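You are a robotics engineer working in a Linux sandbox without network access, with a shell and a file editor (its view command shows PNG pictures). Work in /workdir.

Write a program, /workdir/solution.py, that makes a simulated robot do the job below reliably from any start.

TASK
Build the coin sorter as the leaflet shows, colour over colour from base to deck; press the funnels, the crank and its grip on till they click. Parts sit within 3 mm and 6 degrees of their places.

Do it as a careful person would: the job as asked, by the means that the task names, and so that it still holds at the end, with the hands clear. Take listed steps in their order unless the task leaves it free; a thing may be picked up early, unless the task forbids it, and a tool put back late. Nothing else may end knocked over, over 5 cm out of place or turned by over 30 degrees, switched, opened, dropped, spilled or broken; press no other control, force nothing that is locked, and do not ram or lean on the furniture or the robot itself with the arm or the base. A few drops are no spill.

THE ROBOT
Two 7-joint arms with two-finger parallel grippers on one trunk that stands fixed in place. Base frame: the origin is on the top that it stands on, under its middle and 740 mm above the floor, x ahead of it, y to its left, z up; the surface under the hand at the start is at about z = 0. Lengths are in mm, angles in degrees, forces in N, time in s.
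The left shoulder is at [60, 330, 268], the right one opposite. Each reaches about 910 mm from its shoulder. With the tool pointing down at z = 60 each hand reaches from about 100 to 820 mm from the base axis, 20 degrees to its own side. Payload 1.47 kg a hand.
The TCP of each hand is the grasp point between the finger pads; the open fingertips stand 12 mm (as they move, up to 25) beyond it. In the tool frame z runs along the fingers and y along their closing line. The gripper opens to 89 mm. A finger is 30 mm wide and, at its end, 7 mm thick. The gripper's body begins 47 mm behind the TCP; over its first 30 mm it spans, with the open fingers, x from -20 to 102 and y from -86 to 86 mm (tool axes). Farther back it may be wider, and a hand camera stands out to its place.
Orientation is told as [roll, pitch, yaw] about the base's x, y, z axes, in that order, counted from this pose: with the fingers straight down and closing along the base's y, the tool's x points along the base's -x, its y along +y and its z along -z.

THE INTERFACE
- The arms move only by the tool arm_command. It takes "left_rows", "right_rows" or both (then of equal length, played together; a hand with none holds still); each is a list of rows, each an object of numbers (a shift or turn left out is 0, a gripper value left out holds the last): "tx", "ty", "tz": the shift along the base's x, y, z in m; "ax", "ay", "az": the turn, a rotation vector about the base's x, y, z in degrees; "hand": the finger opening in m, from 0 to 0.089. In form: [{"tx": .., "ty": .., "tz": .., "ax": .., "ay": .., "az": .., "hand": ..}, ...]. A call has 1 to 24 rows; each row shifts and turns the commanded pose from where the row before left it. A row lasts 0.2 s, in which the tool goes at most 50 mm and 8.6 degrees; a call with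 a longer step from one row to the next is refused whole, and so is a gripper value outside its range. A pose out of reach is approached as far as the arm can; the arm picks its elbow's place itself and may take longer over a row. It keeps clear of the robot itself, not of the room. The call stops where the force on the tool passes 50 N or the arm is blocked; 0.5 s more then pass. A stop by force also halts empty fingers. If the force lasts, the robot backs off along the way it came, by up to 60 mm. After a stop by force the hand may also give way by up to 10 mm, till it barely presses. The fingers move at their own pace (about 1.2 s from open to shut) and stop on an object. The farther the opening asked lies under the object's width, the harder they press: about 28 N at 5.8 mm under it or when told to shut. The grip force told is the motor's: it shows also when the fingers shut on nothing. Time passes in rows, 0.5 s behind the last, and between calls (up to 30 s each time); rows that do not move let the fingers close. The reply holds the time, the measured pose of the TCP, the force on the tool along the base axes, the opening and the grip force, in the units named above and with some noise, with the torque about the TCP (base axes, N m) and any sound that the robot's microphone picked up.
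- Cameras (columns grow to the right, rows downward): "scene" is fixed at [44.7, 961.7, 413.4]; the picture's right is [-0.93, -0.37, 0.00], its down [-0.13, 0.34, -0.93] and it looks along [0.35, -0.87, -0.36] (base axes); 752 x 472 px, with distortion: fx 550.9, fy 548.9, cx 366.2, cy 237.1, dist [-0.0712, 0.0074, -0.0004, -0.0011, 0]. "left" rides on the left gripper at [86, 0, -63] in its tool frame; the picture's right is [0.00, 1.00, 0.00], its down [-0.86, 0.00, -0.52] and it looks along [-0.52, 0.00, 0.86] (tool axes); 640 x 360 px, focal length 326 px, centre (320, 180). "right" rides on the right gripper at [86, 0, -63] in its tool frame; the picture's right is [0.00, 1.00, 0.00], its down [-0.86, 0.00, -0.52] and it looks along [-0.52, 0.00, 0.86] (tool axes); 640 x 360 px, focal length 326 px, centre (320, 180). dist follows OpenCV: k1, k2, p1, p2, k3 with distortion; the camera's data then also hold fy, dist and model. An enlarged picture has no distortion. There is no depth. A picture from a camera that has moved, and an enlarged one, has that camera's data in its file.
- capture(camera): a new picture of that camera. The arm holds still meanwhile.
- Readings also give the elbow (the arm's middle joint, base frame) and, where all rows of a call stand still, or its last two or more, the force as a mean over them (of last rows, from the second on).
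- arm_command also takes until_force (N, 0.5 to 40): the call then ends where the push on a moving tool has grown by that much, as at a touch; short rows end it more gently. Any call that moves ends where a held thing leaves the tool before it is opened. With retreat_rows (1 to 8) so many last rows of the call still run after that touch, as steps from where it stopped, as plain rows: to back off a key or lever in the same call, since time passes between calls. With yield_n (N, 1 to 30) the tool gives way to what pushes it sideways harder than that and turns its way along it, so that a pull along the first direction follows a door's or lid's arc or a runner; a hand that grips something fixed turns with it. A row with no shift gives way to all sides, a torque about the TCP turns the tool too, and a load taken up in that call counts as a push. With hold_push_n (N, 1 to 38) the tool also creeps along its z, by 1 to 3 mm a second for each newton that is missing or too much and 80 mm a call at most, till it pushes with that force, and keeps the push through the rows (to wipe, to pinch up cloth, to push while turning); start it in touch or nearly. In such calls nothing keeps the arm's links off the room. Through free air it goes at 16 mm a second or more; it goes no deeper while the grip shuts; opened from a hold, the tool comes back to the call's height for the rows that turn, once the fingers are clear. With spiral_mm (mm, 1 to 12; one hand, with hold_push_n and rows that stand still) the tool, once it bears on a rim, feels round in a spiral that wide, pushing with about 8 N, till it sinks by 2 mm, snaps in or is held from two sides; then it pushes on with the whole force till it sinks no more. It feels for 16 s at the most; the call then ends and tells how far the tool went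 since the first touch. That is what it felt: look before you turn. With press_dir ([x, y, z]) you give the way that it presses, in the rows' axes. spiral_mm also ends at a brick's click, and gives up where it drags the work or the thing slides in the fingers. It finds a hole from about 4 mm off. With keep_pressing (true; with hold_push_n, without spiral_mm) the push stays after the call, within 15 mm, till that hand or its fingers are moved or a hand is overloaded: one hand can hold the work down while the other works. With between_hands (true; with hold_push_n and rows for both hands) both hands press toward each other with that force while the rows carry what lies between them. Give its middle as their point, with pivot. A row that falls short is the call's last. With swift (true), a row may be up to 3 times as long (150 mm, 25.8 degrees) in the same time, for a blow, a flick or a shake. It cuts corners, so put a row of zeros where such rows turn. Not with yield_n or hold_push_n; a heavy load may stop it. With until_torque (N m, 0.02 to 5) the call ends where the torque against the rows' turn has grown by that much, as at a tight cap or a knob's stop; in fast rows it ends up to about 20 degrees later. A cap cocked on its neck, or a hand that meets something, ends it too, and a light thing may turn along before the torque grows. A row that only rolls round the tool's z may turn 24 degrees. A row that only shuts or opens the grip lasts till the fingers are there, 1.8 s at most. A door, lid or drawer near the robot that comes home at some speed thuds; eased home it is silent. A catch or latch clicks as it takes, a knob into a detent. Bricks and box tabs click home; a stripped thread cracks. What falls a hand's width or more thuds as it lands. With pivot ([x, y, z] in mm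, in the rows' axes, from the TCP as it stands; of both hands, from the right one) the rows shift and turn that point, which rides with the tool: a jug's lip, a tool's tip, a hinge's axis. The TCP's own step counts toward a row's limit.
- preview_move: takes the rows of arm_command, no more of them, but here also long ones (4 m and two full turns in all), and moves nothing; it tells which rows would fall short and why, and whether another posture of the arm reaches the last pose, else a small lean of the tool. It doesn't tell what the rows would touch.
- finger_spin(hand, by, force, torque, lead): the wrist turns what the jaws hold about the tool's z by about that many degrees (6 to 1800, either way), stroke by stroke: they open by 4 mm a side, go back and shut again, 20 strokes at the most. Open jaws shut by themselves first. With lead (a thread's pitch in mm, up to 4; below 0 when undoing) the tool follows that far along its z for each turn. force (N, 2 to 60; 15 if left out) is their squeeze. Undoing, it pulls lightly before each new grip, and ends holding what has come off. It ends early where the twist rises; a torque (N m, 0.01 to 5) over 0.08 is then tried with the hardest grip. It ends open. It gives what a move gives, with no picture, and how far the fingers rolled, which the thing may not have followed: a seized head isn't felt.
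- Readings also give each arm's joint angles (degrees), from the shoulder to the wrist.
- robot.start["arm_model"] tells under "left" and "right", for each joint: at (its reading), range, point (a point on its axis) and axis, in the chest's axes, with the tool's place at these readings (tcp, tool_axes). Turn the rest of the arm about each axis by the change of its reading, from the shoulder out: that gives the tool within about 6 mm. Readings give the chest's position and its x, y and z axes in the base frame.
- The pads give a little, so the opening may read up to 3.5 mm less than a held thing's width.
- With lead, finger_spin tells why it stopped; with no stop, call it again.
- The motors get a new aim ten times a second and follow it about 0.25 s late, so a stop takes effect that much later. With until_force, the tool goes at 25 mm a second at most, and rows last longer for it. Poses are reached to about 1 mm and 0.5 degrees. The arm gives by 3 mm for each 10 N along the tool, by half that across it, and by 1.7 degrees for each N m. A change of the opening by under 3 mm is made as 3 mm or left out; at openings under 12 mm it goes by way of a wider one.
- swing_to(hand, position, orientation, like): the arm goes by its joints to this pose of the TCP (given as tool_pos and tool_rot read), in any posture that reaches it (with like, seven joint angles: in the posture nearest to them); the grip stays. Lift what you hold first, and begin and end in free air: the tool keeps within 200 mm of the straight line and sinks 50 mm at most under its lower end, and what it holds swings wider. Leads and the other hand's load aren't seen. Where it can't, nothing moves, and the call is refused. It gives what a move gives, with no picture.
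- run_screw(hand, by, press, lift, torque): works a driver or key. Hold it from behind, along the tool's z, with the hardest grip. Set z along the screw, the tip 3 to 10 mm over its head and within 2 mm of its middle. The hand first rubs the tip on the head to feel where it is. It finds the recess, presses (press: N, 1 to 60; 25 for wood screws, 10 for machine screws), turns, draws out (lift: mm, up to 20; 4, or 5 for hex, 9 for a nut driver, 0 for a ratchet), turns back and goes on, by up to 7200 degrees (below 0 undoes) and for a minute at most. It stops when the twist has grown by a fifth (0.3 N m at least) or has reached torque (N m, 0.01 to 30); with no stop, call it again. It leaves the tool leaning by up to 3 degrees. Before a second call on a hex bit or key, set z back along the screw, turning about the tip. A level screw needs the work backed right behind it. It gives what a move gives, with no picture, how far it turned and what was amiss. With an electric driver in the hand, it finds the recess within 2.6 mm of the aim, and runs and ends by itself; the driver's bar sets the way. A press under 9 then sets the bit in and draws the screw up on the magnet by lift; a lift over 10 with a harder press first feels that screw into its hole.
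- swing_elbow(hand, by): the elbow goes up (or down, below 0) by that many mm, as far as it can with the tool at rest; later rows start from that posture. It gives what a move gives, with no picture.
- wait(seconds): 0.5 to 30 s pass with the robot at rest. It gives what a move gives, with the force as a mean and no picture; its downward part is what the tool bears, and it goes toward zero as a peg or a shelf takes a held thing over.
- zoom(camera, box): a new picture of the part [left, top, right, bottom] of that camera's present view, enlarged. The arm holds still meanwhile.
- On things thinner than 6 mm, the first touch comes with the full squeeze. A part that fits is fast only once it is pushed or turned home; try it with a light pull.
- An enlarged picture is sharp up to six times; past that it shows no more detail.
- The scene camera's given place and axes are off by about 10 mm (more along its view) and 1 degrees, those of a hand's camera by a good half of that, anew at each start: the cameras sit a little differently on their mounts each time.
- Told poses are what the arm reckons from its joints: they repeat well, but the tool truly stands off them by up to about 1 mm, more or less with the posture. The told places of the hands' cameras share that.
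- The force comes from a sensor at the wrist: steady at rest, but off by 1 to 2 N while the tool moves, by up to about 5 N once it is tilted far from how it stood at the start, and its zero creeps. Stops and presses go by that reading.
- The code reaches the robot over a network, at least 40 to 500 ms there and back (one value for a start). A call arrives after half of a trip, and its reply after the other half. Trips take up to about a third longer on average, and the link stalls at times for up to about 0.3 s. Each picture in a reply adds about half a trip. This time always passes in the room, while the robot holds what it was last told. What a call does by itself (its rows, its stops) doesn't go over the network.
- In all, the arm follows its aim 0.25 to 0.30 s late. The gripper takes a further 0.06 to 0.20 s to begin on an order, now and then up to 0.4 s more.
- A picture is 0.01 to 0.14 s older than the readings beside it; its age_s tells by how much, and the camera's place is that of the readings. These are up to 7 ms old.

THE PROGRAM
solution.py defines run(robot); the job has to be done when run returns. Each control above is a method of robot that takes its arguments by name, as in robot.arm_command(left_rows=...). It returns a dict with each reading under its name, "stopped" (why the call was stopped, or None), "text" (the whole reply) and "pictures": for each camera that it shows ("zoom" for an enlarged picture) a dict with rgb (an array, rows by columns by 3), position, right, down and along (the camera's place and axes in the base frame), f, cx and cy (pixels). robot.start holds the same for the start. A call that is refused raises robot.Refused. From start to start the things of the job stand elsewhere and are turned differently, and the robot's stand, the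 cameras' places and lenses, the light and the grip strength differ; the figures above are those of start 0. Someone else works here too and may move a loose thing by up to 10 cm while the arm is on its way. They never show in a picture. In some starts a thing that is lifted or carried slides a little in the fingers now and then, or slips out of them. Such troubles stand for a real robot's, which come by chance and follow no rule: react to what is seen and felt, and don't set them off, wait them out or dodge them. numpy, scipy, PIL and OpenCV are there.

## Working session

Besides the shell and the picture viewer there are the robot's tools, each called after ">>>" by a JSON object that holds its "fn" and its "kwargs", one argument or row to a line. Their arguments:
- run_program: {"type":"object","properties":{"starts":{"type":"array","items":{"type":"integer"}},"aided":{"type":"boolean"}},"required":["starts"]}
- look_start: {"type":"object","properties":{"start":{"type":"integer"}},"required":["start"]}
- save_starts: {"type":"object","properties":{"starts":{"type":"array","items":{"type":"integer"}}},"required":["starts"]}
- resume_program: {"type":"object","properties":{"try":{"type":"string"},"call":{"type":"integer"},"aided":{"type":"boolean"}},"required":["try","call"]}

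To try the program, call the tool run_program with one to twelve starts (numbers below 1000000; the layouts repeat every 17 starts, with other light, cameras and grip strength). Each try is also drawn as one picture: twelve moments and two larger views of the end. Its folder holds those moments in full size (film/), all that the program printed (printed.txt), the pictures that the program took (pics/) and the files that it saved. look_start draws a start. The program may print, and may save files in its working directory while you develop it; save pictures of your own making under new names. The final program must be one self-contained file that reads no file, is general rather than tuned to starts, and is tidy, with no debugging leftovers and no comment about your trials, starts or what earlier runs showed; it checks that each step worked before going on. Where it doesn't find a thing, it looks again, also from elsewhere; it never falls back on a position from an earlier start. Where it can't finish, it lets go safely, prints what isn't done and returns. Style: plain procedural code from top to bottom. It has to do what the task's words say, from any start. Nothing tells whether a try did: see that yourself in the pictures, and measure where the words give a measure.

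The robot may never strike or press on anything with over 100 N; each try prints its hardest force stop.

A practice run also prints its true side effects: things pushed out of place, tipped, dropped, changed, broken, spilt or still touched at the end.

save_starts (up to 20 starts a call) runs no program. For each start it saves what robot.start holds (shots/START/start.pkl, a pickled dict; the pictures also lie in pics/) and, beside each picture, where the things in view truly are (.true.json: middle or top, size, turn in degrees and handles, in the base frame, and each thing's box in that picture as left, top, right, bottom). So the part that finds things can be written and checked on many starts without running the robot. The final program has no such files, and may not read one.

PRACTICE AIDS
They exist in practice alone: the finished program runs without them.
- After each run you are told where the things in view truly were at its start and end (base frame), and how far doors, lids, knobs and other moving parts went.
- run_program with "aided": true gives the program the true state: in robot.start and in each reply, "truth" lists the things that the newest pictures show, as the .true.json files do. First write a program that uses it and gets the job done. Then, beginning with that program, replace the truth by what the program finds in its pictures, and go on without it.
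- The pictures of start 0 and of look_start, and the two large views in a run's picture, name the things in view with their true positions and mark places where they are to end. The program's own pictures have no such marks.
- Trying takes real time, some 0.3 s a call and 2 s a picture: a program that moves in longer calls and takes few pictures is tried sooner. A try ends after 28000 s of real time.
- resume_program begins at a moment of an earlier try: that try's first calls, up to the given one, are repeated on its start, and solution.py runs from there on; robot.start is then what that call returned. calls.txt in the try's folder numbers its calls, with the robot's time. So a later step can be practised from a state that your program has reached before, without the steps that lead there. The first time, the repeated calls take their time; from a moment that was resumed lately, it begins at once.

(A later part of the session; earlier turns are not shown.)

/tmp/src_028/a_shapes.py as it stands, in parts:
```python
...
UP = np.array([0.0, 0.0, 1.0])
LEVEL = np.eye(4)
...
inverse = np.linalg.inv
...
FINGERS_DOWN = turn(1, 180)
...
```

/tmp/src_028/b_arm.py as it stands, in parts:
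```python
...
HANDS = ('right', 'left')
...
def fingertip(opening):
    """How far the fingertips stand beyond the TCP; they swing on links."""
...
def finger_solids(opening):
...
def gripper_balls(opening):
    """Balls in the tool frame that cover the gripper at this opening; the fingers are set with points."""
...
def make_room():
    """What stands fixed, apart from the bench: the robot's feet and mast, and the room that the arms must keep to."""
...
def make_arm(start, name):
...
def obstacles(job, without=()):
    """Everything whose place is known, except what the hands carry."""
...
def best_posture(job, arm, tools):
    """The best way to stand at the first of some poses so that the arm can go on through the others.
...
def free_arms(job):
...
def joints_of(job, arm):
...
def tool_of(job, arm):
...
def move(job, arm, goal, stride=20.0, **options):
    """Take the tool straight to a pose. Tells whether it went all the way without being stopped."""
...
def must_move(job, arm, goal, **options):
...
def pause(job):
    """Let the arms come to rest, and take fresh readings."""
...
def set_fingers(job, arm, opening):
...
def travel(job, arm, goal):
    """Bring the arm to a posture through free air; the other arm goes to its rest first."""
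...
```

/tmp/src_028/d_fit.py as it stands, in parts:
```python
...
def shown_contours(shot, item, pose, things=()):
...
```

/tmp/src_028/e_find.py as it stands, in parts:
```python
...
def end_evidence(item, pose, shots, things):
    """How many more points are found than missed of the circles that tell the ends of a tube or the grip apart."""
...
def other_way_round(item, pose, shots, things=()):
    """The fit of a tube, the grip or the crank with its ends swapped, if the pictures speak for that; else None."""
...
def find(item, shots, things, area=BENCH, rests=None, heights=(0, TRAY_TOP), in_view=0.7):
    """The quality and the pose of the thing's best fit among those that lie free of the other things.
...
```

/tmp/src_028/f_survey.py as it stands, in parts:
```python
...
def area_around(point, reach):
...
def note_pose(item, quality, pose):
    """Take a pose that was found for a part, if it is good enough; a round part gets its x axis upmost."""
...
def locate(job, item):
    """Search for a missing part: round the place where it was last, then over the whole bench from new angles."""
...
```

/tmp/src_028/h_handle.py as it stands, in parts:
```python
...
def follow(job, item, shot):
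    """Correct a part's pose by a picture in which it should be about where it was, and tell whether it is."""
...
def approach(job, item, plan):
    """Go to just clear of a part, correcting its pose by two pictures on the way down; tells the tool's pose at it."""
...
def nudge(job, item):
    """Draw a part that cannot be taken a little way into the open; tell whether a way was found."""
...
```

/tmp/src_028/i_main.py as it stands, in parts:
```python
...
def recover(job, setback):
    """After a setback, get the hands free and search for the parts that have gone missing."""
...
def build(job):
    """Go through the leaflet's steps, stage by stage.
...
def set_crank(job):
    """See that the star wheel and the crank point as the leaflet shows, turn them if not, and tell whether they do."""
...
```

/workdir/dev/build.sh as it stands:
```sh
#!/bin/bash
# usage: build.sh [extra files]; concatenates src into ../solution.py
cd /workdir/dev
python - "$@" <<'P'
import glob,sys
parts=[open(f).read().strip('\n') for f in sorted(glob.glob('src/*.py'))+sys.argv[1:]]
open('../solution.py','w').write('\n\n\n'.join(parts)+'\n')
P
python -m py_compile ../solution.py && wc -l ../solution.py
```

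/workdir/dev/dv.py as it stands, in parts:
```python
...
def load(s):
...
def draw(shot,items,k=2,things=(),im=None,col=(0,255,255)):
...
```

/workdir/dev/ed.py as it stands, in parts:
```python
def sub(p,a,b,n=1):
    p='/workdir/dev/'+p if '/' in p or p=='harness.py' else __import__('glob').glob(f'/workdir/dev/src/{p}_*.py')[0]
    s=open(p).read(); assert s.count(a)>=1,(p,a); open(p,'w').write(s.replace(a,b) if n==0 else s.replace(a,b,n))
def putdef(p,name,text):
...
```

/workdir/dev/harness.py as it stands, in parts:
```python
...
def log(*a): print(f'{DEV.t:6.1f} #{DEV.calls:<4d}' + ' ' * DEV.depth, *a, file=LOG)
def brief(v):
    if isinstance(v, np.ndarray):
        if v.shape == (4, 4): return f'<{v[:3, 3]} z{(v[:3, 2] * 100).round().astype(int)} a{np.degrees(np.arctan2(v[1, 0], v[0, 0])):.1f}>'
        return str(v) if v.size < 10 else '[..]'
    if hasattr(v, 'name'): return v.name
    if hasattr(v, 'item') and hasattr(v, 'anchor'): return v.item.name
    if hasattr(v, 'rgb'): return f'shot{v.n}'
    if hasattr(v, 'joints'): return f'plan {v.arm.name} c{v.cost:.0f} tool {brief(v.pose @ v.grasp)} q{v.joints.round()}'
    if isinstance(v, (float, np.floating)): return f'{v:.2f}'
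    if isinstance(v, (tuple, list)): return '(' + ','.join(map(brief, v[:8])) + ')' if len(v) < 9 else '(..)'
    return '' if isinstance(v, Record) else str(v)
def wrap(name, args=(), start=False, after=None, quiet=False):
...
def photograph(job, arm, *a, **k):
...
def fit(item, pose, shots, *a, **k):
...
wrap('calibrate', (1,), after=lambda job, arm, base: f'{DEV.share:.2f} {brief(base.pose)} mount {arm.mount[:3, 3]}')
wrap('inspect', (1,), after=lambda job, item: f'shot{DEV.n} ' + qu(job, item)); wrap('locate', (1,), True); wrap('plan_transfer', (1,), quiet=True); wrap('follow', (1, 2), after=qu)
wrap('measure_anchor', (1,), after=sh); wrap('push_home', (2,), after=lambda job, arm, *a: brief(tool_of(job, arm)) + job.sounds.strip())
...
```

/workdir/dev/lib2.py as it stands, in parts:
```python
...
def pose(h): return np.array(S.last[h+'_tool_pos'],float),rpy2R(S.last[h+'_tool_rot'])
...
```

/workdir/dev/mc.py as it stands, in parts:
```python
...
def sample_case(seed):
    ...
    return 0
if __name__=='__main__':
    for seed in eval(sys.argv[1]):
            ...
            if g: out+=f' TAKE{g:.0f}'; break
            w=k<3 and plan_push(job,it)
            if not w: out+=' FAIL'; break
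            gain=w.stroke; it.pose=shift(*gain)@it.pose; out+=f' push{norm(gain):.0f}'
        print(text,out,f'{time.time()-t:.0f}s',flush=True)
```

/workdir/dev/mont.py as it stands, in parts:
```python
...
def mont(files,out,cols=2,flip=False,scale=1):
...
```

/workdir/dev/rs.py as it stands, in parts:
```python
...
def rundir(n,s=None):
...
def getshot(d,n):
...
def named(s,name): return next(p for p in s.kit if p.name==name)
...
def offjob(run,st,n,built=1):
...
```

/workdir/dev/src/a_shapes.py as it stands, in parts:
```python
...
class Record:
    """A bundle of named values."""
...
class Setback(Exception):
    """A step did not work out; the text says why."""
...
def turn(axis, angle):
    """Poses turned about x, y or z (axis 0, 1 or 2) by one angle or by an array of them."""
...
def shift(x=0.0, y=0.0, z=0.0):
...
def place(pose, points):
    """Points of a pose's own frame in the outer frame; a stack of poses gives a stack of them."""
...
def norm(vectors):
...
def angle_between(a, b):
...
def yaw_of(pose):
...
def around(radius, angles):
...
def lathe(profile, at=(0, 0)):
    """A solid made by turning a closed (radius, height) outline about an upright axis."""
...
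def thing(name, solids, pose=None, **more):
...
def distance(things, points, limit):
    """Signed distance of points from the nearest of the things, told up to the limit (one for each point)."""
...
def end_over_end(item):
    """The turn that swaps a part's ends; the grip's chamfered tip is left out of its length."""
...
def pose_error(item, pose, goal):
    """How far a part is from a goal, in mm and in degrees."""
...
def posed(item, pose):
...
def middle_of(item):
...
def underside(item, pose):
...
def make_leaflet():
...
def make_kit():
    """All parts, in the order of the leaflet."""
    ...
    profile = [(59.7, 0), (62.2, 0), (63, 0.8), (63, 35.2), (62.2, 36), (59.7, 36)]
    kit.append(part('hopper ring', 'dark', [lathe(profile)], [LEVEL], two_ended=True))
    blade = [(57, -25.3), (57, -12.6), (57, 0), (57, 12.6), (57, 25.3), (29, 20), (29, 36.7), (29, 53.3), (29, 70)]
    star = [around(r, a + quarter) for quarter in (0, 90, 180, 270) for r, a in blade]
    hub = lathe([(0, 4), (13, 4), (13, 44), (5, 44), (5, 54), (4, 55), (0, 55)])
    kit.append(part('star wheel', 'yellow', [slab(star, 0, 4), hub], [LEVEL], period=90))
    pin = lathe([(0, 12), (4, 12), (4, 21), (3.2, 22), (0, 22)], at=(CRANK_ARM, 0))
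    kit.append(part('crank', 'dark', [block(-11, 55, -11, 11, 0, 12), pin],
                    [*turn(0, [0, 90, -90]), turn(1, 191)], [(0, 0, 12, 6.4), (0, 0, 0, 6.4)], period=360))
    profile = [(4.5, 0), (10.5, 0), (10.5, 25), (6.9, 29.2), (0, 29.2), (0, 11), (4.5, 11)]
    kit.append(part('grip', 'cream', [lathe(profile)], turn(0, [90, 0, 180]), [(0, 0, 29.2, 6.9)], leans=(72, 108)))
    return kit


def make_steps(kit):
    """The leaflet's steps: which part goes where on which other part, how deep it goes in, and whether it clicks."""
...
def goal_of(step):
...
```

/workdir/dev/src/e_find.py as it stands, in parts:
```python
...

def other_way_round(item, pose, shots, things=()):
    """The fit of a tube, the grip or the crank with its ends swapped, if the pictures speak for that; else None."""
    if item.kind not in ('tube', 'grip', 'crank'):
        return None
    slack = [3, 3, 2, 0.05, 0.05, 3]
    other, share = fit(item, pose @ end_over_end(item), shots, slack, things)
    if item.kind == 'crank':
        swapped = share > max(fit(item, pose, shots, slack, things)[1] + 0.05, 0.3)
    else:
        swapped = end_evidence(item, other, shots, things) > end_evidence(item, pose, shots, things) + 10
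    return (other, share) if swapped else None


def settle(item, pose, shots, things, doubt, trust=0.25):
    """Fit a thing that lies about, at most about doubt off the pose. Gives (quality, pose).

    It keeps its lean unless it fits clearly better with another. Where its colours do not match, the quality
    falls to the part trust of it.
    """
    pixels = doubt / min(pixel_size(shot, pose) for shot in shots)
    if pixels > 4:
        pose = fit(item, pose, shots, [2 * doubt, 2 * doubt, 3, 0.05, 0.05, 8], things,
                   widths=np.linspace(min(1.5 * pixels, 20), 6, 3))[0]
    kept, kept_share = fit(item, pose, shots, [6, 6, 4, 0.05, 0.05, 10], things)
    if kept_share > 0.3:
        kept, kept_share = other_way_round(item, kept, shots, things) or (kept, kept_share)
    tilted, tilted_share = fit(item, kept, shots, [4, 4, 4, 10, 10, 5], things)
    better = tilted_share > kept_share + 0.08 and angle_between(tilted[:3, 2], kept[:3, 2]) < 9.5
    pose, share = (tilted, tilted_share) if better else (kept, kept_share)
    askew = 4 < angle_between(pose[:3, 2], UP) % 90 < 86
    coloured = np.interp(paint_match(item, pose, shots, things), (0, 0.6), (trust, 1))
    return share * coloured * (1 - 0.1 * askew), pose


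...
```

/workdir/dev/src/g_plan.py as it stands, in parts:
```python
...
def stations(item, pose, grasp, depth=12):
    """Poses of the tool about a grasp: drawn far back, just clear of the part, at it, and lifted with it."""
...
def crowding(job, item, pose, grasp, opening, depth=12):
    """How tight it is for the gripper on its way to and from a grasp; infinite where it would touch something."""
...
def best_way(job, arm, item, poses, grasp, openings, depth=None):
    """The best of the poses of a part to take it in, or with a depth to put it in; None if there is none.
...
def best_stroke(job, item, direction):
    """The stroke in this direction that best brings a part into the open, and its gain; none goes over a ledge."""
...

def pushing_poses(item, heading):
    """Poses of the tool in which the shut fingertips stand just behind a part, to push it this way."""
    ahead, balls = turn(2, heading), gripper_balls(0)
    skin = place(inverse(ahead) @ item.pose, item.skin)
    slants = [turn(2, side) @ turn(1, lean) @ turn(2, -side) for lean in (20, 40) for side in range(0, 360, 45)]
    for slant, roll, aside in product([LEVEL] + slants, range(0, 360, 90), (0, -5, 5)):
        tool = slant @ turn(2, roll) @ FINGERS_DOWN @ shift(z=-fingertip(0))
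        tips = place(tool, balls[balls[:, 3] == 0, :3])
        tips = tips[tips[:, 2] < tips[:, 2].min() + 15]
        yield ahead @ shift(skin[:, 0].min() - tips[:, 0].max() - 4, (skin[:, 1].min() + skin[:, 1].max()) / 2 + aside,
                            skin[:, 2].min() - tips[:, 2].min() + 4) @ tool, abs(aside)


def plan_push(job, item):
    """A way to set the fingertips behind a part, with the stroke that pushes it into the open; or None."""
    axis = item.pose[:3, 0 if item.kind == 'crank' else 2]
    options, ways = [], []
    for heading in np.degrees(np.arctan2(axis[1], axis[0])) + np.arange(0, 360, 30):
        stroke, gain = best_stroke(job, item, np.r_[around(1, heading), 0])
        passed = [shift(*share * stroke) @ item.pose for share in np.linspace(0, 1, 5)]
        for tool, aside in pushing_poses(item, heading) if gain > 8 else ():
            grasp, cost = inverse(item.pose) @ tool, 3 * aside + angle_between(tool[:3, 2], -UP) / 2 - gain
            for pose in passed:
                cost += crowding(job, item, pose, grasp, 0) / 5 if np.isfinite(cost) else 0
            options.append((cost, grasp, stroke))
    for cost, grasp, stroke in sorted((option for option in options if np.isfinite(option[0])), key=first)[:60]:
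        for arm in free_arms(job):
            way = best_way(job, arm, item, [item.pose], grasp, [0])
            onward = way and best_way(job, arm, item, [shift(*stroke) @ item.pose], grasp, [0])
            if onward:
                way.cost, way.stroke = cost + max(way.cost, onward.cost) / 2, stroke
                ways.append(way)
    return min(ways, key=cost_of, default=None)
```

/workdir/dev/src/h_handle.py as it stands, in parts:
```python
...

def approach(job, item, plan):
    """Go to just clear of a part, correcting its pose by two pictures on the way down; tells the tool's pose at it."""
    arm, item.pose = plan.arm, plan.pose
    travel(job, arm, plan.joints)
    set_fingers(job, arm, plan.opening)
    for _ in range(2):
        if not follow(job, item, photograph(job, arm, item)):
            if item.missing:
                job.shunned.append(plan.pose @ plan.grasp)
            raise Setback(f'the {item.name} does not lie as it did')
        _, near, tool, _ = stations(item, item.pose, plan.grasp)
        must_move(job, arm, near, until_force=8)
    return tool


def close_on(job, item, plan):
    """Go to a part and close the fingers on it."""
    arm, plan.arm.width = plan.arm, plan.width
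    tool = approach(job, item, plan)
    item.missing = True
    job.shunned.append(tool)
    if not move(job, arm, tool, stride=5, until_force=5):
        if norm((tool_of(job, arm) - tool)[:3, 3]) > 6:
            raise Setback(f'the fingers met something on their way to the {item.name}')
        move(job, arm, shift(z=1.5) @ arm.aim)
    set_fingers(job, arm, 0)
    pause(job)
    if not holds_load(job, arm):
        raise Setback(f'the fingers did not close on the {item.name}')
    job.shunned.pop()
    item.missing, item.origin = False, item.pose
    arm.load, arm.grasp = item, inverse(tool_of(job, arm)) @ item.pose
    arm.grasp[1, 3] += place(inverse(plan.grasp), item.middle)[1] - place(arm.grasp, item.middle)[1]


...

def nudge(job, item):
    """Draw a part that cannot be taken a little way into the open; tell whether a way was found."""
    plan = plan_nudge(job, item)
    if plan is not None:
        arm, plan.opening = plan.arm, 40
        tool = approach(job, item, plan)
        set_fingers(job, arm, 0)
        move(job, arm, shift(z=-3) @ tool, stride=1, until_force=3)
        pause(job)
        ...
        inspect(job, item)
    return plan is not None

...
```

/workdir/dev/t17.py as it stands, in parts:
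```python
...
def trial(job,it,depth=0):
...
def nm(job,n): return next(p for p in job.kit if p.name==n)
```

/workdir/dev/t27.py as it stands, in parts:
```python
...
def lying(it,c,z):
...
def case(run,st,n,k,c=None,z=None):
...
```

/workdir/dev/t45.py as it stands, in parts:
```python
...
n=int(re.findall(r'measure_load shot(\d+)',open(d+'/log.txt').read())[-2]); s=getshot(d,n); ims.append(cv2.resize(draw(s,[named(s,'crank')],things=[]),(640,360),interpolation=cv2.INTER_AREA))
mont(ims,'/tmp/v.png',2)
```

```bash
cd /workdir/dev; cat > /tmp/e4.py <<'P'
import sys; sys.path.insert(0,'/workdir/dev')
from ed import *
putdef('g','pushing_poses','''def pushing_poses(item, heading):
    """Poses of the tool with the shut fingertips just behind a part, each with how far off centre it would push."""
    ahead, balls = turn(2, heading), gripper_balls(0)
    skin = place(inverse(ahead) @ item.pose, item.skin)
    rear = np.array([skin[:, 0].min() - 4, skin[skin[:, 0] < skin[:, 0].min() + 6, 1].mean(), skin[:, 2].min() + 4])
    slants = [turn(2, side) @ turn(1, lean) @ turn(2, -side) for lean in (20, 40) for side in range(0, 360, 45)]
    for slant, roll, aside in product([LEVEL] + slants, range(0, 360, 90), (0, -5, 5)):
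        tool = slant @ turn(2, roll) @ FINGERS_DOWN @ shift(z=-fingertip(0))
        tips = place(tool, balls[balls[:, 3] == 0, :3])
        tips = tips[tips[:, 2] < tips[:, 2].min() + 15]
        yield (ahead @ shift(*(rear - (tips[:, 0].max(), aside, tips[:, 2].min()))) @ tool,
               abs(rear[1] - aside - place(inverse(ahead), middle_of(item))[1]))
''')
sub('g','''    axis = item.pose[:3, 0 if item.kind == 'crank' else 2]
    options, ways = [], []
    for heading in np.degrees(np.arctan2(axis[1], axis[0])) + np.arange(0, 360, 30):
''','''    lengthways = yaw_of(item.pose if item.kind == 'crank' else item.pose @ turn(1, -90))
    options, ways = [], []
    for heading in np.r_[lengthways + np.arange(0, 360, 30), yaw_of(job.kit[0].pose) + np.arange(0, 360, 90)]:
''')
P
python /tmp/e4.py; export OMP_NUM_THREADS=1; (timeout 560 python mc.py "[$(cat /tmp/hard.txt)][::2]" > /tmp/mc_b0.txt 2>&1 &) ; timeout 560 python mc.py "[$(cat /tmp/hard.txt)][1::2]" > /tmp/mc_b1.txt 2>&1; sleep 30; cat /tmp/mc_b?.txt | grep "push\|FAIL\|rror"
```

```text
4 st364 pillar#11 on at [-67.  17.  30.] w[355.  43.] z[-0.1 -1.   0. ]  push50 TAKE36 14s
45 st370 grip#16 on at [ 27.  20. 132.] w[306.  63.] z[0. 0. 1.]  FAIL 20s
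73 st359 crank#15 beside at [-60. 104.  11.] w[439. 218.] z[1.  0.1 0. ]  push110 TAKE160 6s
89 st365 crank#15 on at [-32.  63. 129.] w[241. 105.] z[ 0.2 -1.   0. ]  FAIL 2s
99 st362 grip#16 on at [-17. -37. 128.] w[421.  28.] z[ 1. -0.  0.]  FAIL 17s
103 st368 pillar#8 beside at [103. -11.   9.] w[375.  41.] z[-1.  -0.2  0. ]  push110 TAKE60 11s
140 st369 pillar#10 on at [-75. -14.  30.] w[346. 201.] z[-1.   0.3  0. ]  push20 TAKE60 11s
151 st368 pillar#11 beside at [  14. -106.    9.] w[269. 115.] z[-0.1  1.   0. ]  push110 TAKE48 7s
164 st369 pillar#8 beside at [ -35. -105.    9.] w[254. 166.] z[-0. -1.  0.]  FAIL 4s
177 st370 pillar#11 beside at [-102. -105.    9.] w[202. 210.] z[0.1 1.  0. ]  FAIL 6s
182 st361 crank#15 beside at [-99.  89.  11.] w[388. 225.] z[-0.6 -0.8  0. ]  FAIL 4s
3 st362 crank#15 beside at [ 88. 129.  11.] w[233.  84.] z[-0.4 -0.9  0. ]  push50 TAKE180 11s
10 st372 crank#15 beside at [-119.    4.    7.] w[471. 130.] z[-0.1  0.2 -1. ]  push60 TAKE170 8s
41 st365 pillar#10 on at [ 42. -55.  30.] w[346. 197.] z[ 0.4 -0.9  0. ]  push30 TAKE48 8s
75 st362 pillar#10 beside at [ -9. 107.   9.] w[281.  -3.] z[-0.3  1.   0. ]  push110 TAKE48 11s
87 st362 pillar#9 on at [-72. -16.  30.] w[417. -30.] z[ 1. -0.  0.]  push90 TAKE36 8s
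96 st358 crank#15 on at [  5.  30. 129.] w[287.   1.] z[ 0.3 -1.   0. ]  FAIL 3s
100 st364 crank#15 on at [ 76.  15. 125.] w[498.  51.] z[ 0.  -0.2 -1. ]  push60 TAKE170 9s
128 st369 pillar#11 beside at [-52. 109.   9.] w[468. 172.] z[-0.1  1.   0. ]  push70 TAKE48 10s
145 st359 pillar#8 beside at [  46. -104.    9.] w[247.  85.] z[-0.1  1.   0. ]  push110 TAKE48 13s
152 st369 pillar#10 beside at [ 19. 110.   9.] w[465. 100.] z[0.1 1.  0. ]  push60 TAKE48 5s
178 st372 pillar#8 beside at [  -3. -109.    9.] w[354. 243.] z[ 1.  -0.1  0. ]  push110 TAKE72 10s
232 st364 pillar#10 on at [73. -3. 30.] w[496.  32.] z[-0.5  0.9  0. ]  push70 TAKE48 9s
```

```bash
cd /workdir/dev; cat > t48.py <<'P'
from mc import *
def topview(job,it,name):
    im=np.full((500,500,3),255,np.uint8); c=middle_of(it)
    g=np.stack(np.meshgrid(np.arange(500)-250.,np.arange(500)-250.,indexing='ij'),-1)[...,[0,1]]*-.8+c[:2]
    for z,col in ((10,(200,200,200)),(40,(150,150,220)),(100,(90,90,90))):
        d=distance([t for t in obstacles(job,[it]) if t.name!='bounds'],np.dstack([g,np.full((500,500),z)]),1.); im[d<0]=col
    d=distance([it],np.dstack([g,np.full((500,500),c[2])]),1.); im[d<0]=(255,0,0); cv2.putText(im,name,(4,16),0,.5,(0,0,0),1); return im
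if __name__=='__main__':
  ims=[]
  for seed in (164,177,182):
    job,step,text=sample_case(seed); item=step.item; print(text); ims.append(topview(job,item,str(seed)))
    lengthways = yaw_of(item.pose if item.kind == 'crank' else item.pose @ turn(1, -90))
    for heading in np.r_[lengthways + np.arange(0, 360, 30), yaw_of(job.kit[0].pose) + np.arange(0, 360, 90)]:
        stroke, gain = best_stroke(job, item, np.r_[around(1, heading), 0])
        if gain>0: print(round(heading),norm(stroke).round(),round(gain),sum(np.isfinite(crowding(job,item,item.pose,inverse(item.pose)@t,0)) for t,_ in pushing_poses(item,heading)),end=' | ')
    print()
  cv2.imwrite('/tmp/v.png',np.hstack(ims)[...,::-1])
P
OMP_NUM_THREADS=1 python t48.py
```

```text
164 st369 pillar#8 beside at [ -35. -105.    9.] w[254. 166.] z[-0. -1.  0.]
119 20.0 58 0 | 149 30.0 95 0 | 179 50.0 115 0 | 209 50.0 119 0 | 239 70.0 102 0 | 177 50.0 114 0 | 
177 st370 pillar#11 beside at [-102. -105.    9.] w[202. 210.] z[0.1 1.  0. ]
82 60.0 57 26 | 112 30.0 58 0 | 142 30.0 59 0 | 172 80.0 127 0 | 202 80.0 149 56 | 232 90.0 141 70 | 81 80.0 57 26 | 171 80.0 126 0 | 
182 st361 crank#15 beside at [-99.  89.  11.] w[388. 225.] z[-0.6 -0.8  0. ]
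143 110.0 142 0 | 383 90.0 164 0 | 413 70.0 174 0 | 443 70.0 176 6 | 473 80.0 169 0 | 82 70.0 176 8 | 
```

View /tmp/v.png

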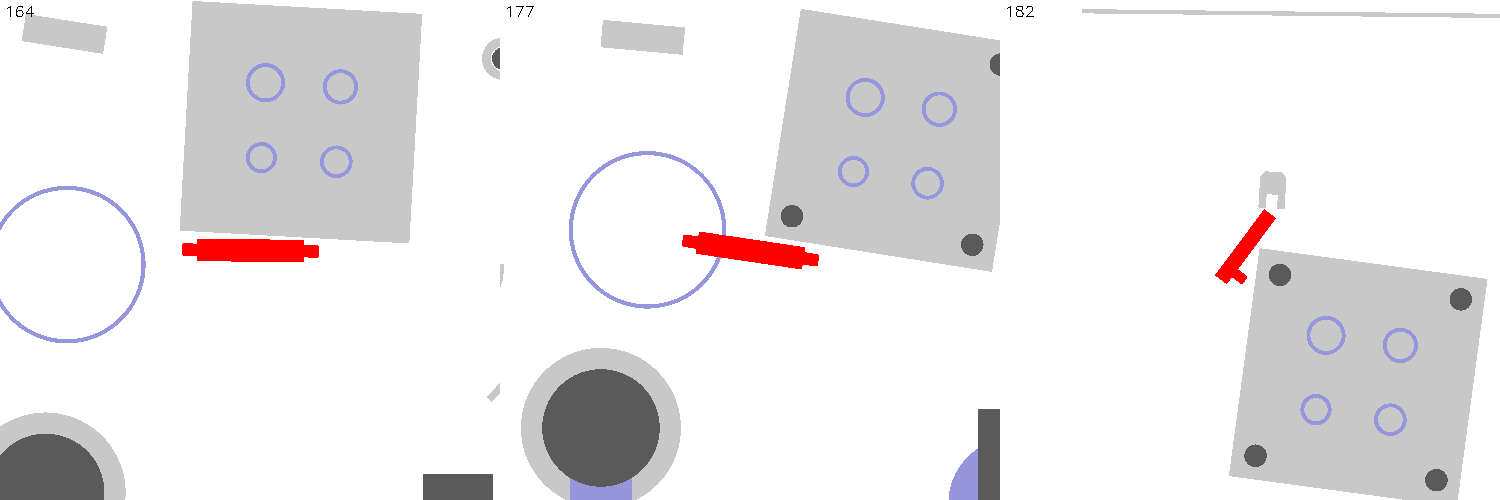

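```bash
cd /workdir/dev; cat > /tmp/e5.py <<'P'
import sys; sys.path.insert(0,'/workdir/dev')
from ed import *
putdef('g','pushing_poses','''def shoving_poses(item, heading):
    """Poses of the tool to shove a part this way with the shut fingertips, from behind it or else from on top of it.

    Each comes with its cost, which grows the more it leans and pushes off centre, and with whether it is on top.
    """
    ahead, balls, tips_down = turn(2, heading), gripper_balls(0), FINGERS_DOWN @ shift(z=-fingertip(0))
    skin, middle = place(inverse(ahead) @ item.pose, item.skin), place(inverse(ahead), middle_of(item))
    rear = np.array([skin[:, 0].min() - 4, skin[skin[:, 0] < skin[:, 0].min() + 6, 1].mean(), skin[:, 2].min() + 4])
    slants = [turn(2, side) @ turn(1, lean) @ turn(2, -side) for lean in (20, 40) for side in range(0, 360, 45)]
    for slant, roll, aside in product([LEVEL] + slants, range(0, 360, 90), (0, -5, 5)):
        tool = slant @ turn(2, roll) @ tips_down
        tips = place(tool, balls[balls[:, 3] == 0, :3])
        tips = tips[tips[:, 2] < tips[:, 2].min() + 15]
        cost = angle_between(slant[:3, 2], UP) / 2 + 3 * abs(rear[1] - aside - middle[1])
        yield ahead @ shift(*(rear - (tips[:, 0].max(), aside, tips[:, 2].min()))) @ tool, cost, False
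    top = skin[skin[:, 2] > skin[:, 2].max() - 1].mean(0)
    for lead, roll in product((0, 4, 8), (0, 180)):
        yield ahead @ shift(*(top + (lead, 0, 0))) @ turn(2, roll) @ tips_down, 90 + 5 * lead, True
''')
putdef('g','plan_push','''def plan_shove(job, item):
    """A way to set the fingertips to a part, with the stroke that shoves it into the open; or None."""
    lengthways = yaw_of(item.pose if item.kind == 'crank' else item.pose @ turn(1, -90))
    options, ways = [], []
    for heading in np.r_[lengthways + np.arange(0, 360, 30), yaw_of(job.kit[0].pose) + np.arange(0, 360, 90)]:
        stroke, gain = best_stroke(job, item, np.r_[around(1, heading), 0])
        for tool, cost, on_top in shoving_poses(item, heading) if gain > 8 else ():
            grasp = inverse(item.pose) @ tool
            for share in np.linspace(0, 1, 5):
                if np.isfinite(cost):
                    cost += crowding(job, item, shift(*share * stroke) @ item.pose, grasp, 0) / 5
            options.append((cost - gain, grasp, stroke, on_top))
    for cost, grasp, stroke, on_top in sorted(options, key=first)[:60]:
        for arm in free_arms(job):
            way = np.isfinite(cost) and best_way(job, arm, item, [item.pose], grasp, [0])
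            onward = way and best_way(job, arm, item, [shift(*stroke) @ item.pose], grasp, [0])
            if onward:
                way.cost, way.stroke, way.on_top = cost + max(way.cost, onward.cost) / 2, stroke, on_top
                ways.append(way)
    return min(ways, key=cost_of, default=None)
''')
putdef('h','nudge','''def shove(job, item):
    """Move a part that cannot be taken into the open with the fingertips; tell whether a way was found."""
    plan = plan_shove(job, item)
    if plan is not None:
        arm, plan.arm.width = plan.arm, 0
        _, near, tool, _ = stations(item, item.pose, plan.grasp)
        travel(job, arm, plan.joints)
        set_fingers(job, arm, 0)
        job.shunned.append(tool)
        item.missing = True
        must_move(job, arm, near, until_force=8)
        if not (move(job, arm, shift(z=-3 * plan.on_top) @ tool, stride=1, until_force=3) or plan.on_top):
            move(job, arm, shift(z=1.5) @ arm.aim)
        pause(job)
        move(job, arm, shift(*plan.stroke) @ arm.aim, stride=3, until_force=8)
        must_move(job, arm, arm.aim @ shift(z=-100), stride=8)
    return plan is not None
''')
sub('i','nudge(job, item)','shove(job, item)')
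sub('harness.py',"'nudge'","'shove'")
sub('harness.py',"wrap('plan_transfer', (1,), quiet=True)","wrap('plan_transfer', (1,), quiet=True); wrap('plan_shove', (1,))")
sub('harness.py',"q{v.joints.round()}'","q{v.joints.round()}' + (f' stroke {v.stroke} top {v.on_top}' if hasattr(v, 'stroke') else '')")
putdef('h','approach','')
sub('h','''    """Go to a part and close the fingers on it."""
    arm, plan.arm.width = plan.arm, plan.width
    tool = approach(job, item, plan)
''','''    """Go to a part, correcting its pose by two pictures on the way down, and close the fingers on it."""
    arm, plan.arm.width, item.pose = plan.arm, plan.width, plan.pose
    travel(job, arm, plan.joints)
    set_fingers(job, arm, plan.opening)
    for _ in range(2):
        if not follow(job, item, photograph(job, arm, item)):
            if item.missing:
                job.shunned.append(plan.pose @ plan.grasp)
            raise Setback(f'the {item.name} does not lie as it did')
        _, near, tool, _ = stations(item, item.pose, plan.grasp)
        must_move(job, arm, near, until_force=8)
''')
putdef('e','other_way_round','''def other_way_round(item, pose, shots, things=()):
    """The fit of a tube, the grip or the crank turned over, if the pictures speak for that; else None."""
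    def weight(pose, share):
        return (share - 0.4) * sum(len(shown_contours(shot, item, pose, things)[0]) for shot in shots)

    slack, swapped = [3, 3, 2, 0.05, 0.05, 3], pose @ end_over_end(item)
    if item.kind in ('tube', 'grip'):
        other = fit(item, swapped, shots, slack, things)
        better = end_evidence(item, other[0], shots, things) > end_evidence(item, pose, shots, things) + 10
    elif item.kind == 'crank':
        rolled = [end @ shift(z=12) @ turn(0, 180) for end in (pose, swapped)]
        others = [swapped] + [other for other in rolled if underside(item, other) > underside(item, pose) - 4]
        other = max((fit(item, other, shots, slack, things) for other in others), key=lambda found: weight(*found))
        better = weight(*other) > max(weight(*fit(item, pose, shots, slack, things)), 0) + 4 * len(shots)
    else:
        return None
    return other if better else None
''')
sub('a','''[*turn(0, [0, 90, -90]), turn(1, 191)], [(0, 0, 12, 6.4), (0, 0, 0, 6.4)], period=360))''','''[*turn(0, [0, 90, -90]), turn(1, 191)], [(0, 0, 12, 6.4), (0, 0, 0, 6.4)], period=360,
                    leans=(20, -20, 45, -45)))''')
P
python /tmp/e5.py; sed -i 's/plan_push/plan_shove/; s/gain=w.stroke;/gain=w.stroke if not w.on_top else 12*unit(w.stroke);/; s/push{norm(gain):.0f}/push{norm(gain):.0f}{"T"*w.on_top}/' mc.py; cat t46.py
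```

```text
from rs import *
import glob,re
for d in sorted(glob.glob('/workdir/runs/027_*')+glob.glob('/workdir/runs/018_*'))[int(sys.argv[1])::2]:
    t=open(d+'/log.txt').read(); i=t.find('> do_step crank')
    if i<0: continue
    N=[int(x) for x in re.findall(r'follow crank shot(\d+)',t[i:])[:2]+re.findall(r'measure_load shot(\d+)',t[i:])[:1]]; out=[]
    for n in N:
        s=getshot(d,n); it=named(s,'crank')
        if it.pose is None: continue
        T=others(s,it); sl=[3,3,2,.05,.05,3]; P=settle(it,it.pose,[s],T,2)[1] if n!=N[-1] else it.pose; P=P if P[:3,0]@it.pose[:3,0]>0 else P@end_over_end(it)
        out.append(f'{fit(it,P,[s],sl,T)[1]:.2f}/{fit(it,P@end_over_end(it),[s],sl,T)[1]:.2f}')
    print(d[-3:],*out,end=' | ')
```

```bash
cd /workdir/dev; cat > /tmp/e6.py <<'P'
import sys; sys.path.insert(0,'/workdir/dev')
from ed import *
sub('a','''[*turn(0, [0, 90, -90]), turn(1, 191)], [(0, 0, 12, 6.4), (0, 0, 0, 6.4)], period=360,
                    leans=(20, -20, 45, -45)))''','''[*turn(0, [0, 90, -90]), *turn(1, [191, 12, -12])], [(0, 0, z, 6.4) for z in (0, 12)],
                    period=360, leans=(20, -20)))''')
P
python /tmp/e6.py; cat > t49.py <<'P'
from rs import *
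import glob,re
for d in sorted(glob.glob('/workdir/runs/027_*')+glob.glob('/workdir/runs/028_*'))[int(sys.argv[1])::2]:
    t=open(d+'/log.txt').read(); i=t.find('> do_step crank')
    if i<0 or d.endswith('350'): continue
    N=[int(x) for x in re.findall(r'follow crank shot(\d+)',t[i:])[:2]+re.findall(r'measure_load shot(\d+)',t[i:])[:1]]; out=[]
    for n in N:
        s=getshot(d,n); it=named(s,'crank')
        if it.pose is None: continue
        T=others(s,it); P=fit(it,it.pose,[s],[3,3,3,.05,.05,3],T)[0]
        out.append(f'{int(bool(other_way_round(it,P,[s],T)))}{int(bool(other_way_round(it,P@end_over_end(it),[s],T)))}')
    print(d[-3:],*out,end=' | ')
print()
if sys.argv[1]=='0':
    for ns in ((99,100),(105,106),(101,),(102,),(97,98)):
        S=[getshot(rundir(28,365),n) for n in ns]; it=named(S[0],'crank'); t=time.time()
        q,p=find(it,S,others(S[0],it),area_around(np.array([392,235.]),15),heights=(0,8),in_view=.3); print(ns,round(q,2),p[:3,3],p[:3,2],p[:3,0],f'{time.time()-t:.0f}s')
P
export OMP_NUM_THREADS=1; (python t49.py 1 > /tmp/o1.txt 2>&1 &); python t49.py 0; cat /tmp/o1.txt
```

```text
340 01 01 01 | 347 01 01 01 | 354 01 01 01 | 358 01 01 00 | 361 01 01 01 | 364 01 01 01 | 367 01 01 01 | 369 01 01 01 | 372 01 01 01 | 
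(99, 100) 0.73 [399.61 213.66  13.01] [-0.02  0.12 -0.99] [-0.3   0.94  0.12] 4s
(105, 106) 0.65 [399.45 215.11   1.18] [ 0.   -0.11  0.99] [-0.31  0.94  0.1 ] 5s
(101,) 0.73 [399.33 213.65  12.22] [ 0.    0.14 -0.99] [-0.3   0.94  0.13] 1s
(102,) 0.34 [393.62 226.18  -0.83] [ 0.02 -0.19  0.98] [-0.25  0.95  0.18] 2s
(97, 98) 0.72 [399.28 213.83   1.91] [ 0. -0.  1.] [-0.34  0.94  0.  ] 4s
341 01 01 01 | 343 01 01 01 | 346 01 01 01 | 349 01 01 01 | 353 01 01 01 | 355 01 01 01 | 359 01 01 01 | 362 01 01 01 | 365 01 01 | 368 01 01 01 | 370 01 01 01 | 
```

```bash
cd /workdir/dev; cat > t50.py <<'P'
from rs import *
S=[getshot(rundir(28,365),n) for n in (99,100,101)]; it=named(S[0],'crank'); T=others(S[0],it); ims=[]
q,p=find(it,S[:2],T,area_around(np.array([392,235.]),15),heights=(0,8),in_view=.3)
for P in (p,p@shift(z=12)@turn(0,180)):
    for sl in ([3,3,2,.05,.05,3],[4,4,4,10,10,5]):
        P2,sh=fit(it,P,S[:2],sl,T); print(P2[:3,3],P2[:3,2],round(sh,2),[len(shown_contours(s,it,P2,T)[0]) for s in S[:2]])
    ims+=[cv2.resize(np.clip(draw(s,[posed(it,P2)],things=T)*1.8,0,255).astype(np.uint8),None,fx=.5,fy=.5,interpolation=cv2.INTER_AREA) for s in S[:2]]
mont(ims,'/tmp/v.png',2)
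P
OMP_NUM_THREADS=1 python t50.py
```

```text
[399.61 213.66  13.01] [-0.02  0.12 -0.99] 0.81 [108, 124]
[399.53 213.8   13.04] [-0.01  0.11 -0.99] 0.78 [108, 124]
[399.37 215.22   1.05] [ 0.02 -0.12  0.99] 0.8 [128, 141]
[399.43 215.16   1.15] [ 0.01 -0.11  0.99] 0.79 [128, 141]
```

View /tmp/v.png

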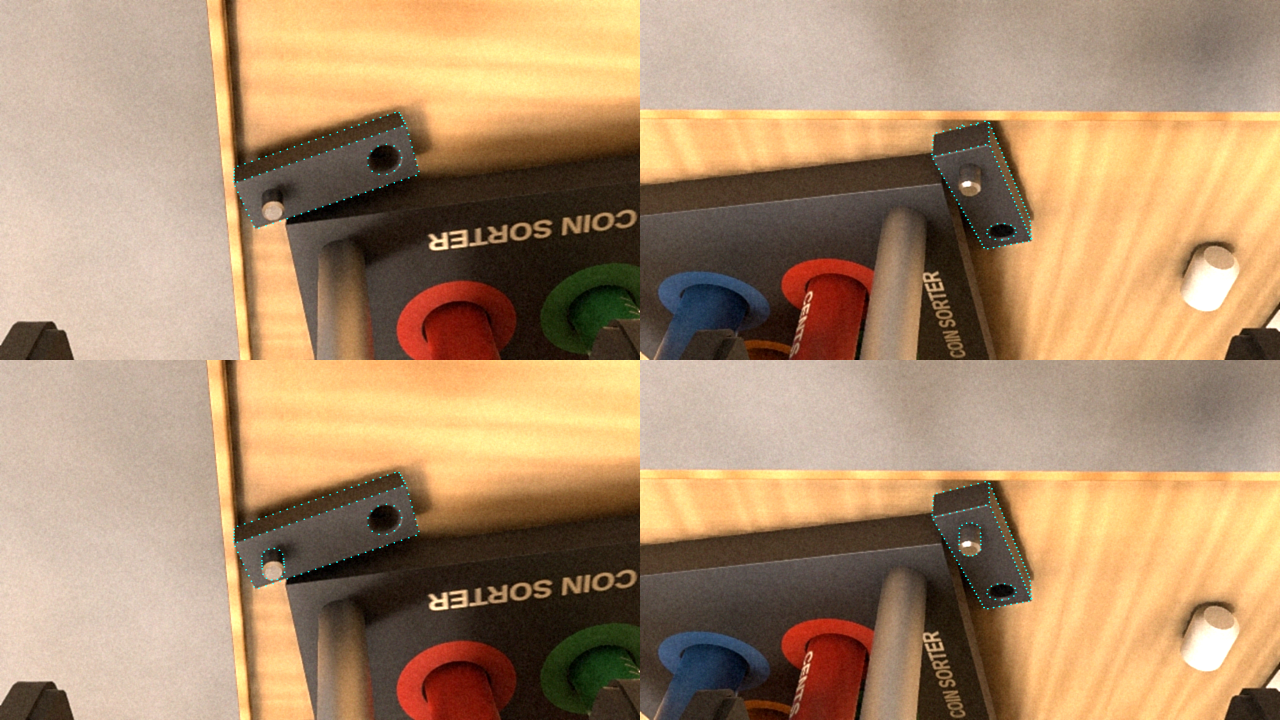

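```bash
cd /workdir/dev; cat > /tmp/e7.py <<'P'
import sys; sys.path.insert(0,'/workdir/dev')
from ed import *
sub('e','''    kept, kept_share = fit(item, pose, shots, [6, 6, 4, 0.05, 0.05, 10], things)
    if kept_share > 0.3:
        kept, kept_share = other_way_round(item, kept, shots, things) or (kept, kept_share)
    tilted, tilted_share = fit(item, kept, shots, [4, 4, 4, 10, 10, 5], things)
    better = tilted_share > kept_share + 0.08 and angle_between(tilted[:3, 2], kept[:3, 2]) < 9.5
    pose, share = (tilted, tilted_share) if better else (kept, kept_share)
''','''    pose, share = fit(item, pose, shots, [6, 6, 4, 0.05, 0.05, 10], things)
    if share > 0.3:
        pose, share = other_way_round(item, pose, shots, things) or (pose, share)
    tilted, tilted_share = fit(item, pose, shots, [4, 4, 4, 10, 10, 5], things)
    if tilted_share > share + 0.08 and angle_between(tilted[:3, 2], pose[:3, 2]) < 9.5:
        pose, share = other_way_round(item, tilted, shots, things) or (tilted, tilted_share)
''')
P
python /tmp/e7.py; cat > t51.py <<'P'
from t17 import *
for ns in ((99,100),(105,106),(101,),(102,),(97,98)):
    S=[getshot(rundir(28,365),n) for n in ns]; it=named(S[0],'crank'); t=time.time()
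    q,p=find(it,S,others(S[0],it),area_around(np.array([392,235.]),15),heights=(0,8),in_view=.3); print(ns,round(q,2),p[:3,3],p[:3,2],p[:3,0],f'{time.time()-t:.0f}s')
    if ns[0]==99: P=p
job=offjob(28,365,101,16); it=nm(job,'crank'); note_pose(it,1,P)
if not trial(job,it):
    w=plan_shove(job,it); print(w and (w.cost,w.stroke,w.on_top,(w.pose@w.grasp)[:3,2:]))
job=offjob(28,373,88,12); it=[p for p in job.kit if p.kind=='pillar'][3]
from t27 import lying
lying(it,(515.5,36,9),(.28,.96,0)); print([ (p.name,p.pose[:3,3].round()) for p in job.kit if p.kind=='pillar'])
if not trial(job,it):
    w=plan_shove(job,it); print(w and (w.cost,w.stroke,w.on_top,(w.pose@w.grasp)[:3,2:]))
P
OMP_NUM_THREADS=1 python t51.py
```

```text
(99, 100) 0.72 [399.37 215.23   1.06] [ 0.02 -0.12  0.99] [-0.31  0.94  0.12] 5s
(105, 106) 0.65 [399.45 215.11   1.18] [ 0.   -0.11  0.99] [-0.31  0.94  0.1 ] 6s
(101,) 0.73 [399.33 213.65  12.22] [ 0.    0.14 -0.99] [-0.3   0.94  0.13] 1s
(102,) 0.34 [393.62 226.18  -0.83] [ 0.02 -0.19  0.98] [-0.25  0.95  0.18] 2s
(97, 98) 0.72 [399.28 213.83   1.91] [ 0. -0.  1.] [-0.34  0.94  0.  ] 3s
 crank [393. 235.  15.] [ 0.  -0.1  1. ] direct None 0s
  aside 36 (308, 'left', array([ 0.2, -0.6, -0.7]), 22, 'cam', array([ 63.,   0., 136.])) 6s
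   crank [ 160. -120.   11.] [0. 0. 1.] direct (76, 'left', array([-0., -0., -1.]), 22, 'cam', array([89., -0., 90.])) 1s
[('pillar', array([347., 194.,   9.])), ('pillar', array([337.,  49.,   9.])), ('pillar', array([482.,  38.,   9.])), ('pillar', array([500., -17.,   9.]))]
 pillar [516.  36.   9.] [0.3 1.  0. ] direct None 0s
  aside 44 (298, 'left', array([ 0.1,  0.5, -0.9]), np.float64(18.0), 'cam', array([ 34.,   0., 214.])) 107s
   pillar [140. 120.   9.] [ 0.7 -0.7  0. ] direct (108, 'left', array([-0.4,  0.4, -0.9]), np.float64(18.0), 'cam', array([ 34.,   0., 193.])) 2s
```

```bash
cd /workdir/dev; cat > /tmp/e8.py <<'P'
import sys; sys.path.insert(0,'/workdir/dev')
from ed import *
sub('e','''        return (share - 0.4) * sum(len(shown_contours(shot, item, pose, things)[0]) for shot in shots)
''','''        points = np.mean([len(shown_contours(shot, item, pose, things)[0]) for shot in shots])
        return (share - 0.4) * points + 3 * pose[2, 2]
''')
sub('e',", 0) + 4 * len(shots)",", 0) + 4")
P
python /tmp/e8.py; sed -i 's/^job=offjob(28,365.*/sys.exit()\n&/' t51.py; OMP_NUM_THREADS=1 python t51.py; cat > resume.py <<'P'
# ---- dev only: go on from a moment of an earlier try
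import json
CASE = json.load(open('/workdir/dev/case.json'))
def oldshot(d, n, arms):
    D = pickle.load(open(f'{d}/shot{n}.pkl', 'rb'))
    return Record(arm=arms[D['arm']], rgb=cv2.imdecode(D['png'], 1), tool=D['tool'], focal=D['focal'], centre=D['centre'],
                  fingers=thing('fingers', finger_solids(D['opening']), D['tool']), layers={}, n=n, D=D)
def _run(robot):
    t = robot.start.get('time_s', None)
    C = min(CASE, key=lambda c: abs(c['time'] - t)); log('resume', C, t)
    d = f"/workdir/runs/{C['run']:03d}_start{C['start']}"
    start = pickle.load(open(f"/workdir/shots/{C['start']}/start.pkl", 'rb')); kit = make_kit()
    job = Record(robot=robot, readings={**start, **robot.start}, sounds='', room=make_room(), kit=kit, built=kit[:1],
                 steps=make_steps(kit), arms={name: make_arm(start, name) for name in HANDS}, overview=[], shunned=[], dice=np.random.default_rng(0))
    job.overview = [oldshot(d, k, job.arms) for k in range(1, 9)]
    for k in range(19, C['shot'] + 1):
        s = oldshot(d, k, job.arms); s.arm.mount, s.arm.gains = s.D['mount'], s.D['gains']
    for k in range(C['shot'] + 1, 400):
        if all(np.abs(a.mount - np.eye(4)).max() > 0 for a in job.arms.values()): break
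        x = oldshot(d, k, job.arms); x.arm.mount, x.arm.gains = x.D['mount'], x.D['gains']
    for p, q in zip(kit, s.D['poses']): p.pose, p.missing = q, q is None
    for name, pose in s.D['room']:
        if name == 'leaflet': L = make_leaflet(); L.pose, L.missing = pose, False; job.room.append(L)
        if name == 'holder': job.room.append(thing('holder', [lathe([(10, 0), (17, 0), (17, 21), (10, 21)])], pose))
    for step in job.steps:
        if step.item.pose is not None and step.anchor in job.built and pose_error(step.item, step.item.pose, goal_of(step))[0] < 2 and step.item is not kit[C['item']]:
            job.built.append(step.item); step.clicked = step.clicks
    pause(job)
    for arm in job.arms.values():
        arm.aim = tool_of(job, arm); now = joints_of(job, arm)
        spot = shift(330, 1.25 * arm.shoulder[1] + 90 * (arm.shoulder[1] < 0), 350)
        arm.resting = norm((arm.aim - spot)[:3, 3]) < 10
        arm.rest = now if arm.resting else min(filter(None, [best_posture(job, arm, [spot @ turn(2, yaw) @ FINGERS_DOWN]) for yaw in range(0, 360, 30)]), key=first)[1]
    item = kit[C['item']]; item.missing, item.pose = True, shift(*C['at'])
    if C.get('shove'):
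        locate(job, item); shove(job, item)
    recover(job, Setback('resumed'))
    try: build(job); print('crank', set_crank(job))
    except Setback as e: print('Stopped', e)
P
cat > case.json <<'P'
[{"run":28,"start":365,"shot":96,"item":16,"time":1236.9,"at":[384,325,100]},{"run":28,"start":373,"shot":84,"item":12,"time":1017.7,"at":[450,-100,100]}]
P
grep -n "^ *74[3-6]\b" ../runs/028_start365/calls.txt | cut -c1-150; grep -n "^ *65[6-9]\b" ../runs/028_start373/calls.txt | cut -c1-150; ./build.sh harness.py resume.py
```

```text
(99, 100) 0.72 [399.43 215.17   1.14] [ 0.01 -0.12  0.99] [-0.31  0.94  0.12] 5s
(105, 106) 0.65 [399.45 215.11   1.18] [ 0.   -0.11  0.99] [-0.31  0.94  0.1 ] 6s
(101,) 0.72 [399.37 214.81   0.06] [-0.01 -0.1   1.  ] [-0.32  0.94  0.09] 1s
(102,) 0.34 [393.62 226.18  -0.83] [ 0.02 -0.19  0.98] [-0.25  0.95  0.18] 2s
(97, 98) 0.72 [399.28 213.83   1.91] [ 0. -0.  1.] [-0.34  0.94  0.  ] 4s
743:743 1233.5 s arm_command
744:744 1235.6 s arm_command
745:745 1236.9 s wait
746:746 1239.2 s swing_to
656:656 1015.5 s swing_to
657:657 1016.6 s wait
658:658 1017.7 s wait
659:659 1019.8 s swing_to
2405 ../solution.py
```

>>> {"fn": "save_starts", "kwargs": {
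  "starts": [365,373]
}}

```text
shots/365: start.pkl, pics/000_scene.true.json, pics/000_right.true.json, pics/000_left.true.json
shots/373: start.pkl, pics/000_scene.true.json, pics/000_right.true.json, pics/000_left.true.json
```

>>> {"fn": "resume_program", "kwargs": {
  "try": "028_start365",
  "call": 745
}}

```text
start 365: the program ran to its end; ended at 2635 s after 762 calls; force stops 0; side effects: none; picture: runs/030_start365/film.png
truly, at the start (base frame, mm): sorter base middle [299.0, 146.0, 11.0], turned 99.0 degrees; dime sorting tube middle [343.0, -37.0, 40.0], turned 29.0 degrees; cent sorting tube middle [461.0, -12.0, 32.0], turned -147.0 degrees; nickel sorting tube middle [335.0, -234.0, 40.0], turned -90.0 degrees; quarter sorting tube middle [335.0, -102.0, 40.0], turned -90.0 degrees; sorter pillar middle [407.0, -36.0, 64.0], turned -90.0 degrees; sorter pillar middle [407.0, -102.0, 64.0], turned -90.0 degrees; sorter pillar middle [407.0, -168.0, 64.0], turned -90.0 degrees; sorter pillar middle [407.0, -234.0, 64.0], turned -90.0 degrees; sorting deck middle [430.0, 485.0, 37.0], turned -90.0 degrees; hopper ring middle [268.0, 343.0, 26.0], turned -90.0 degrees; star wheel middle [214.0, 531.0, 36.0], turned 115.0 degrees; dime funnel middle [263.0, -102.0, 21.0], turned -90.0 degrees; cent funnel middle [264.0, -181.0, 21.0], turned 151.0 degrees; nickel funnel middle [243.0, -3.0, 21.0], turned 4.0 degrees; quarter funnel middle [148.0, -153.0, 13.0], turned 137.0 degrees
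truly, at the end (base frame, mm): sorter base middle [299.0, 146.0, 11.0], turned 99.0 degrees; dime sorting tube middle [333.0, 121.0, 41.0], turned 41.0 degrees; nickel sorting tube middle [265.0, 172.0, 41.0], turned -63.0 degrees; quarter sorting tube middle [274.0, 112.0, 41.0], turned -56.0 degrees; sorter pillar middle [383.0, 85.0, 64.0], turned -76.0 degrees; sorter pillar middle [217.0, 207.0, 64.0], turned -6.0 degrees; sorter pillar middle [361.0, 229.0, 64.0], turned -63.0 degrees; sorter pillar middle [238.0, 63.0, 64.0], turned -50.0 degrees; sorting deck middle [300.0, 146.0, 124.0], turned 99.0 degrees; hopper ring middle [300.0, 146.0, 131.0], turned -44.0 degrees; star wheel middle [300.0, 145.0, 141.0], turned 10.0 degrees; dime funnel middle [333.0, 121.0, 78.0], turned -64.0 degrees; cent funnel middle [324.0, 180.0, 78.0], turned -156.0 degrees; nickel funnel middle [265.0, 172.0, 78.0], turned -22.0 degrees; quarter funnel middle [274.0, 112.0, 78.0], turned -176.0 degrees; sorter crank middle [296.0, 167.0, 168.0], turned 101.0 degrees
Setback: resumed.
Setback: the green funnel does not sit right.
Setback: the green funnel is not to be found.
Setback: the green funnel does not sit right.
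Setback: the green funnel is not to be found.
Setback: the green funnel does not sit right.
Setback: the green funnel is not to be found.
Setback: the crank cannot be reached.
Setback: the left hand was stopped on its way.
crank True
```

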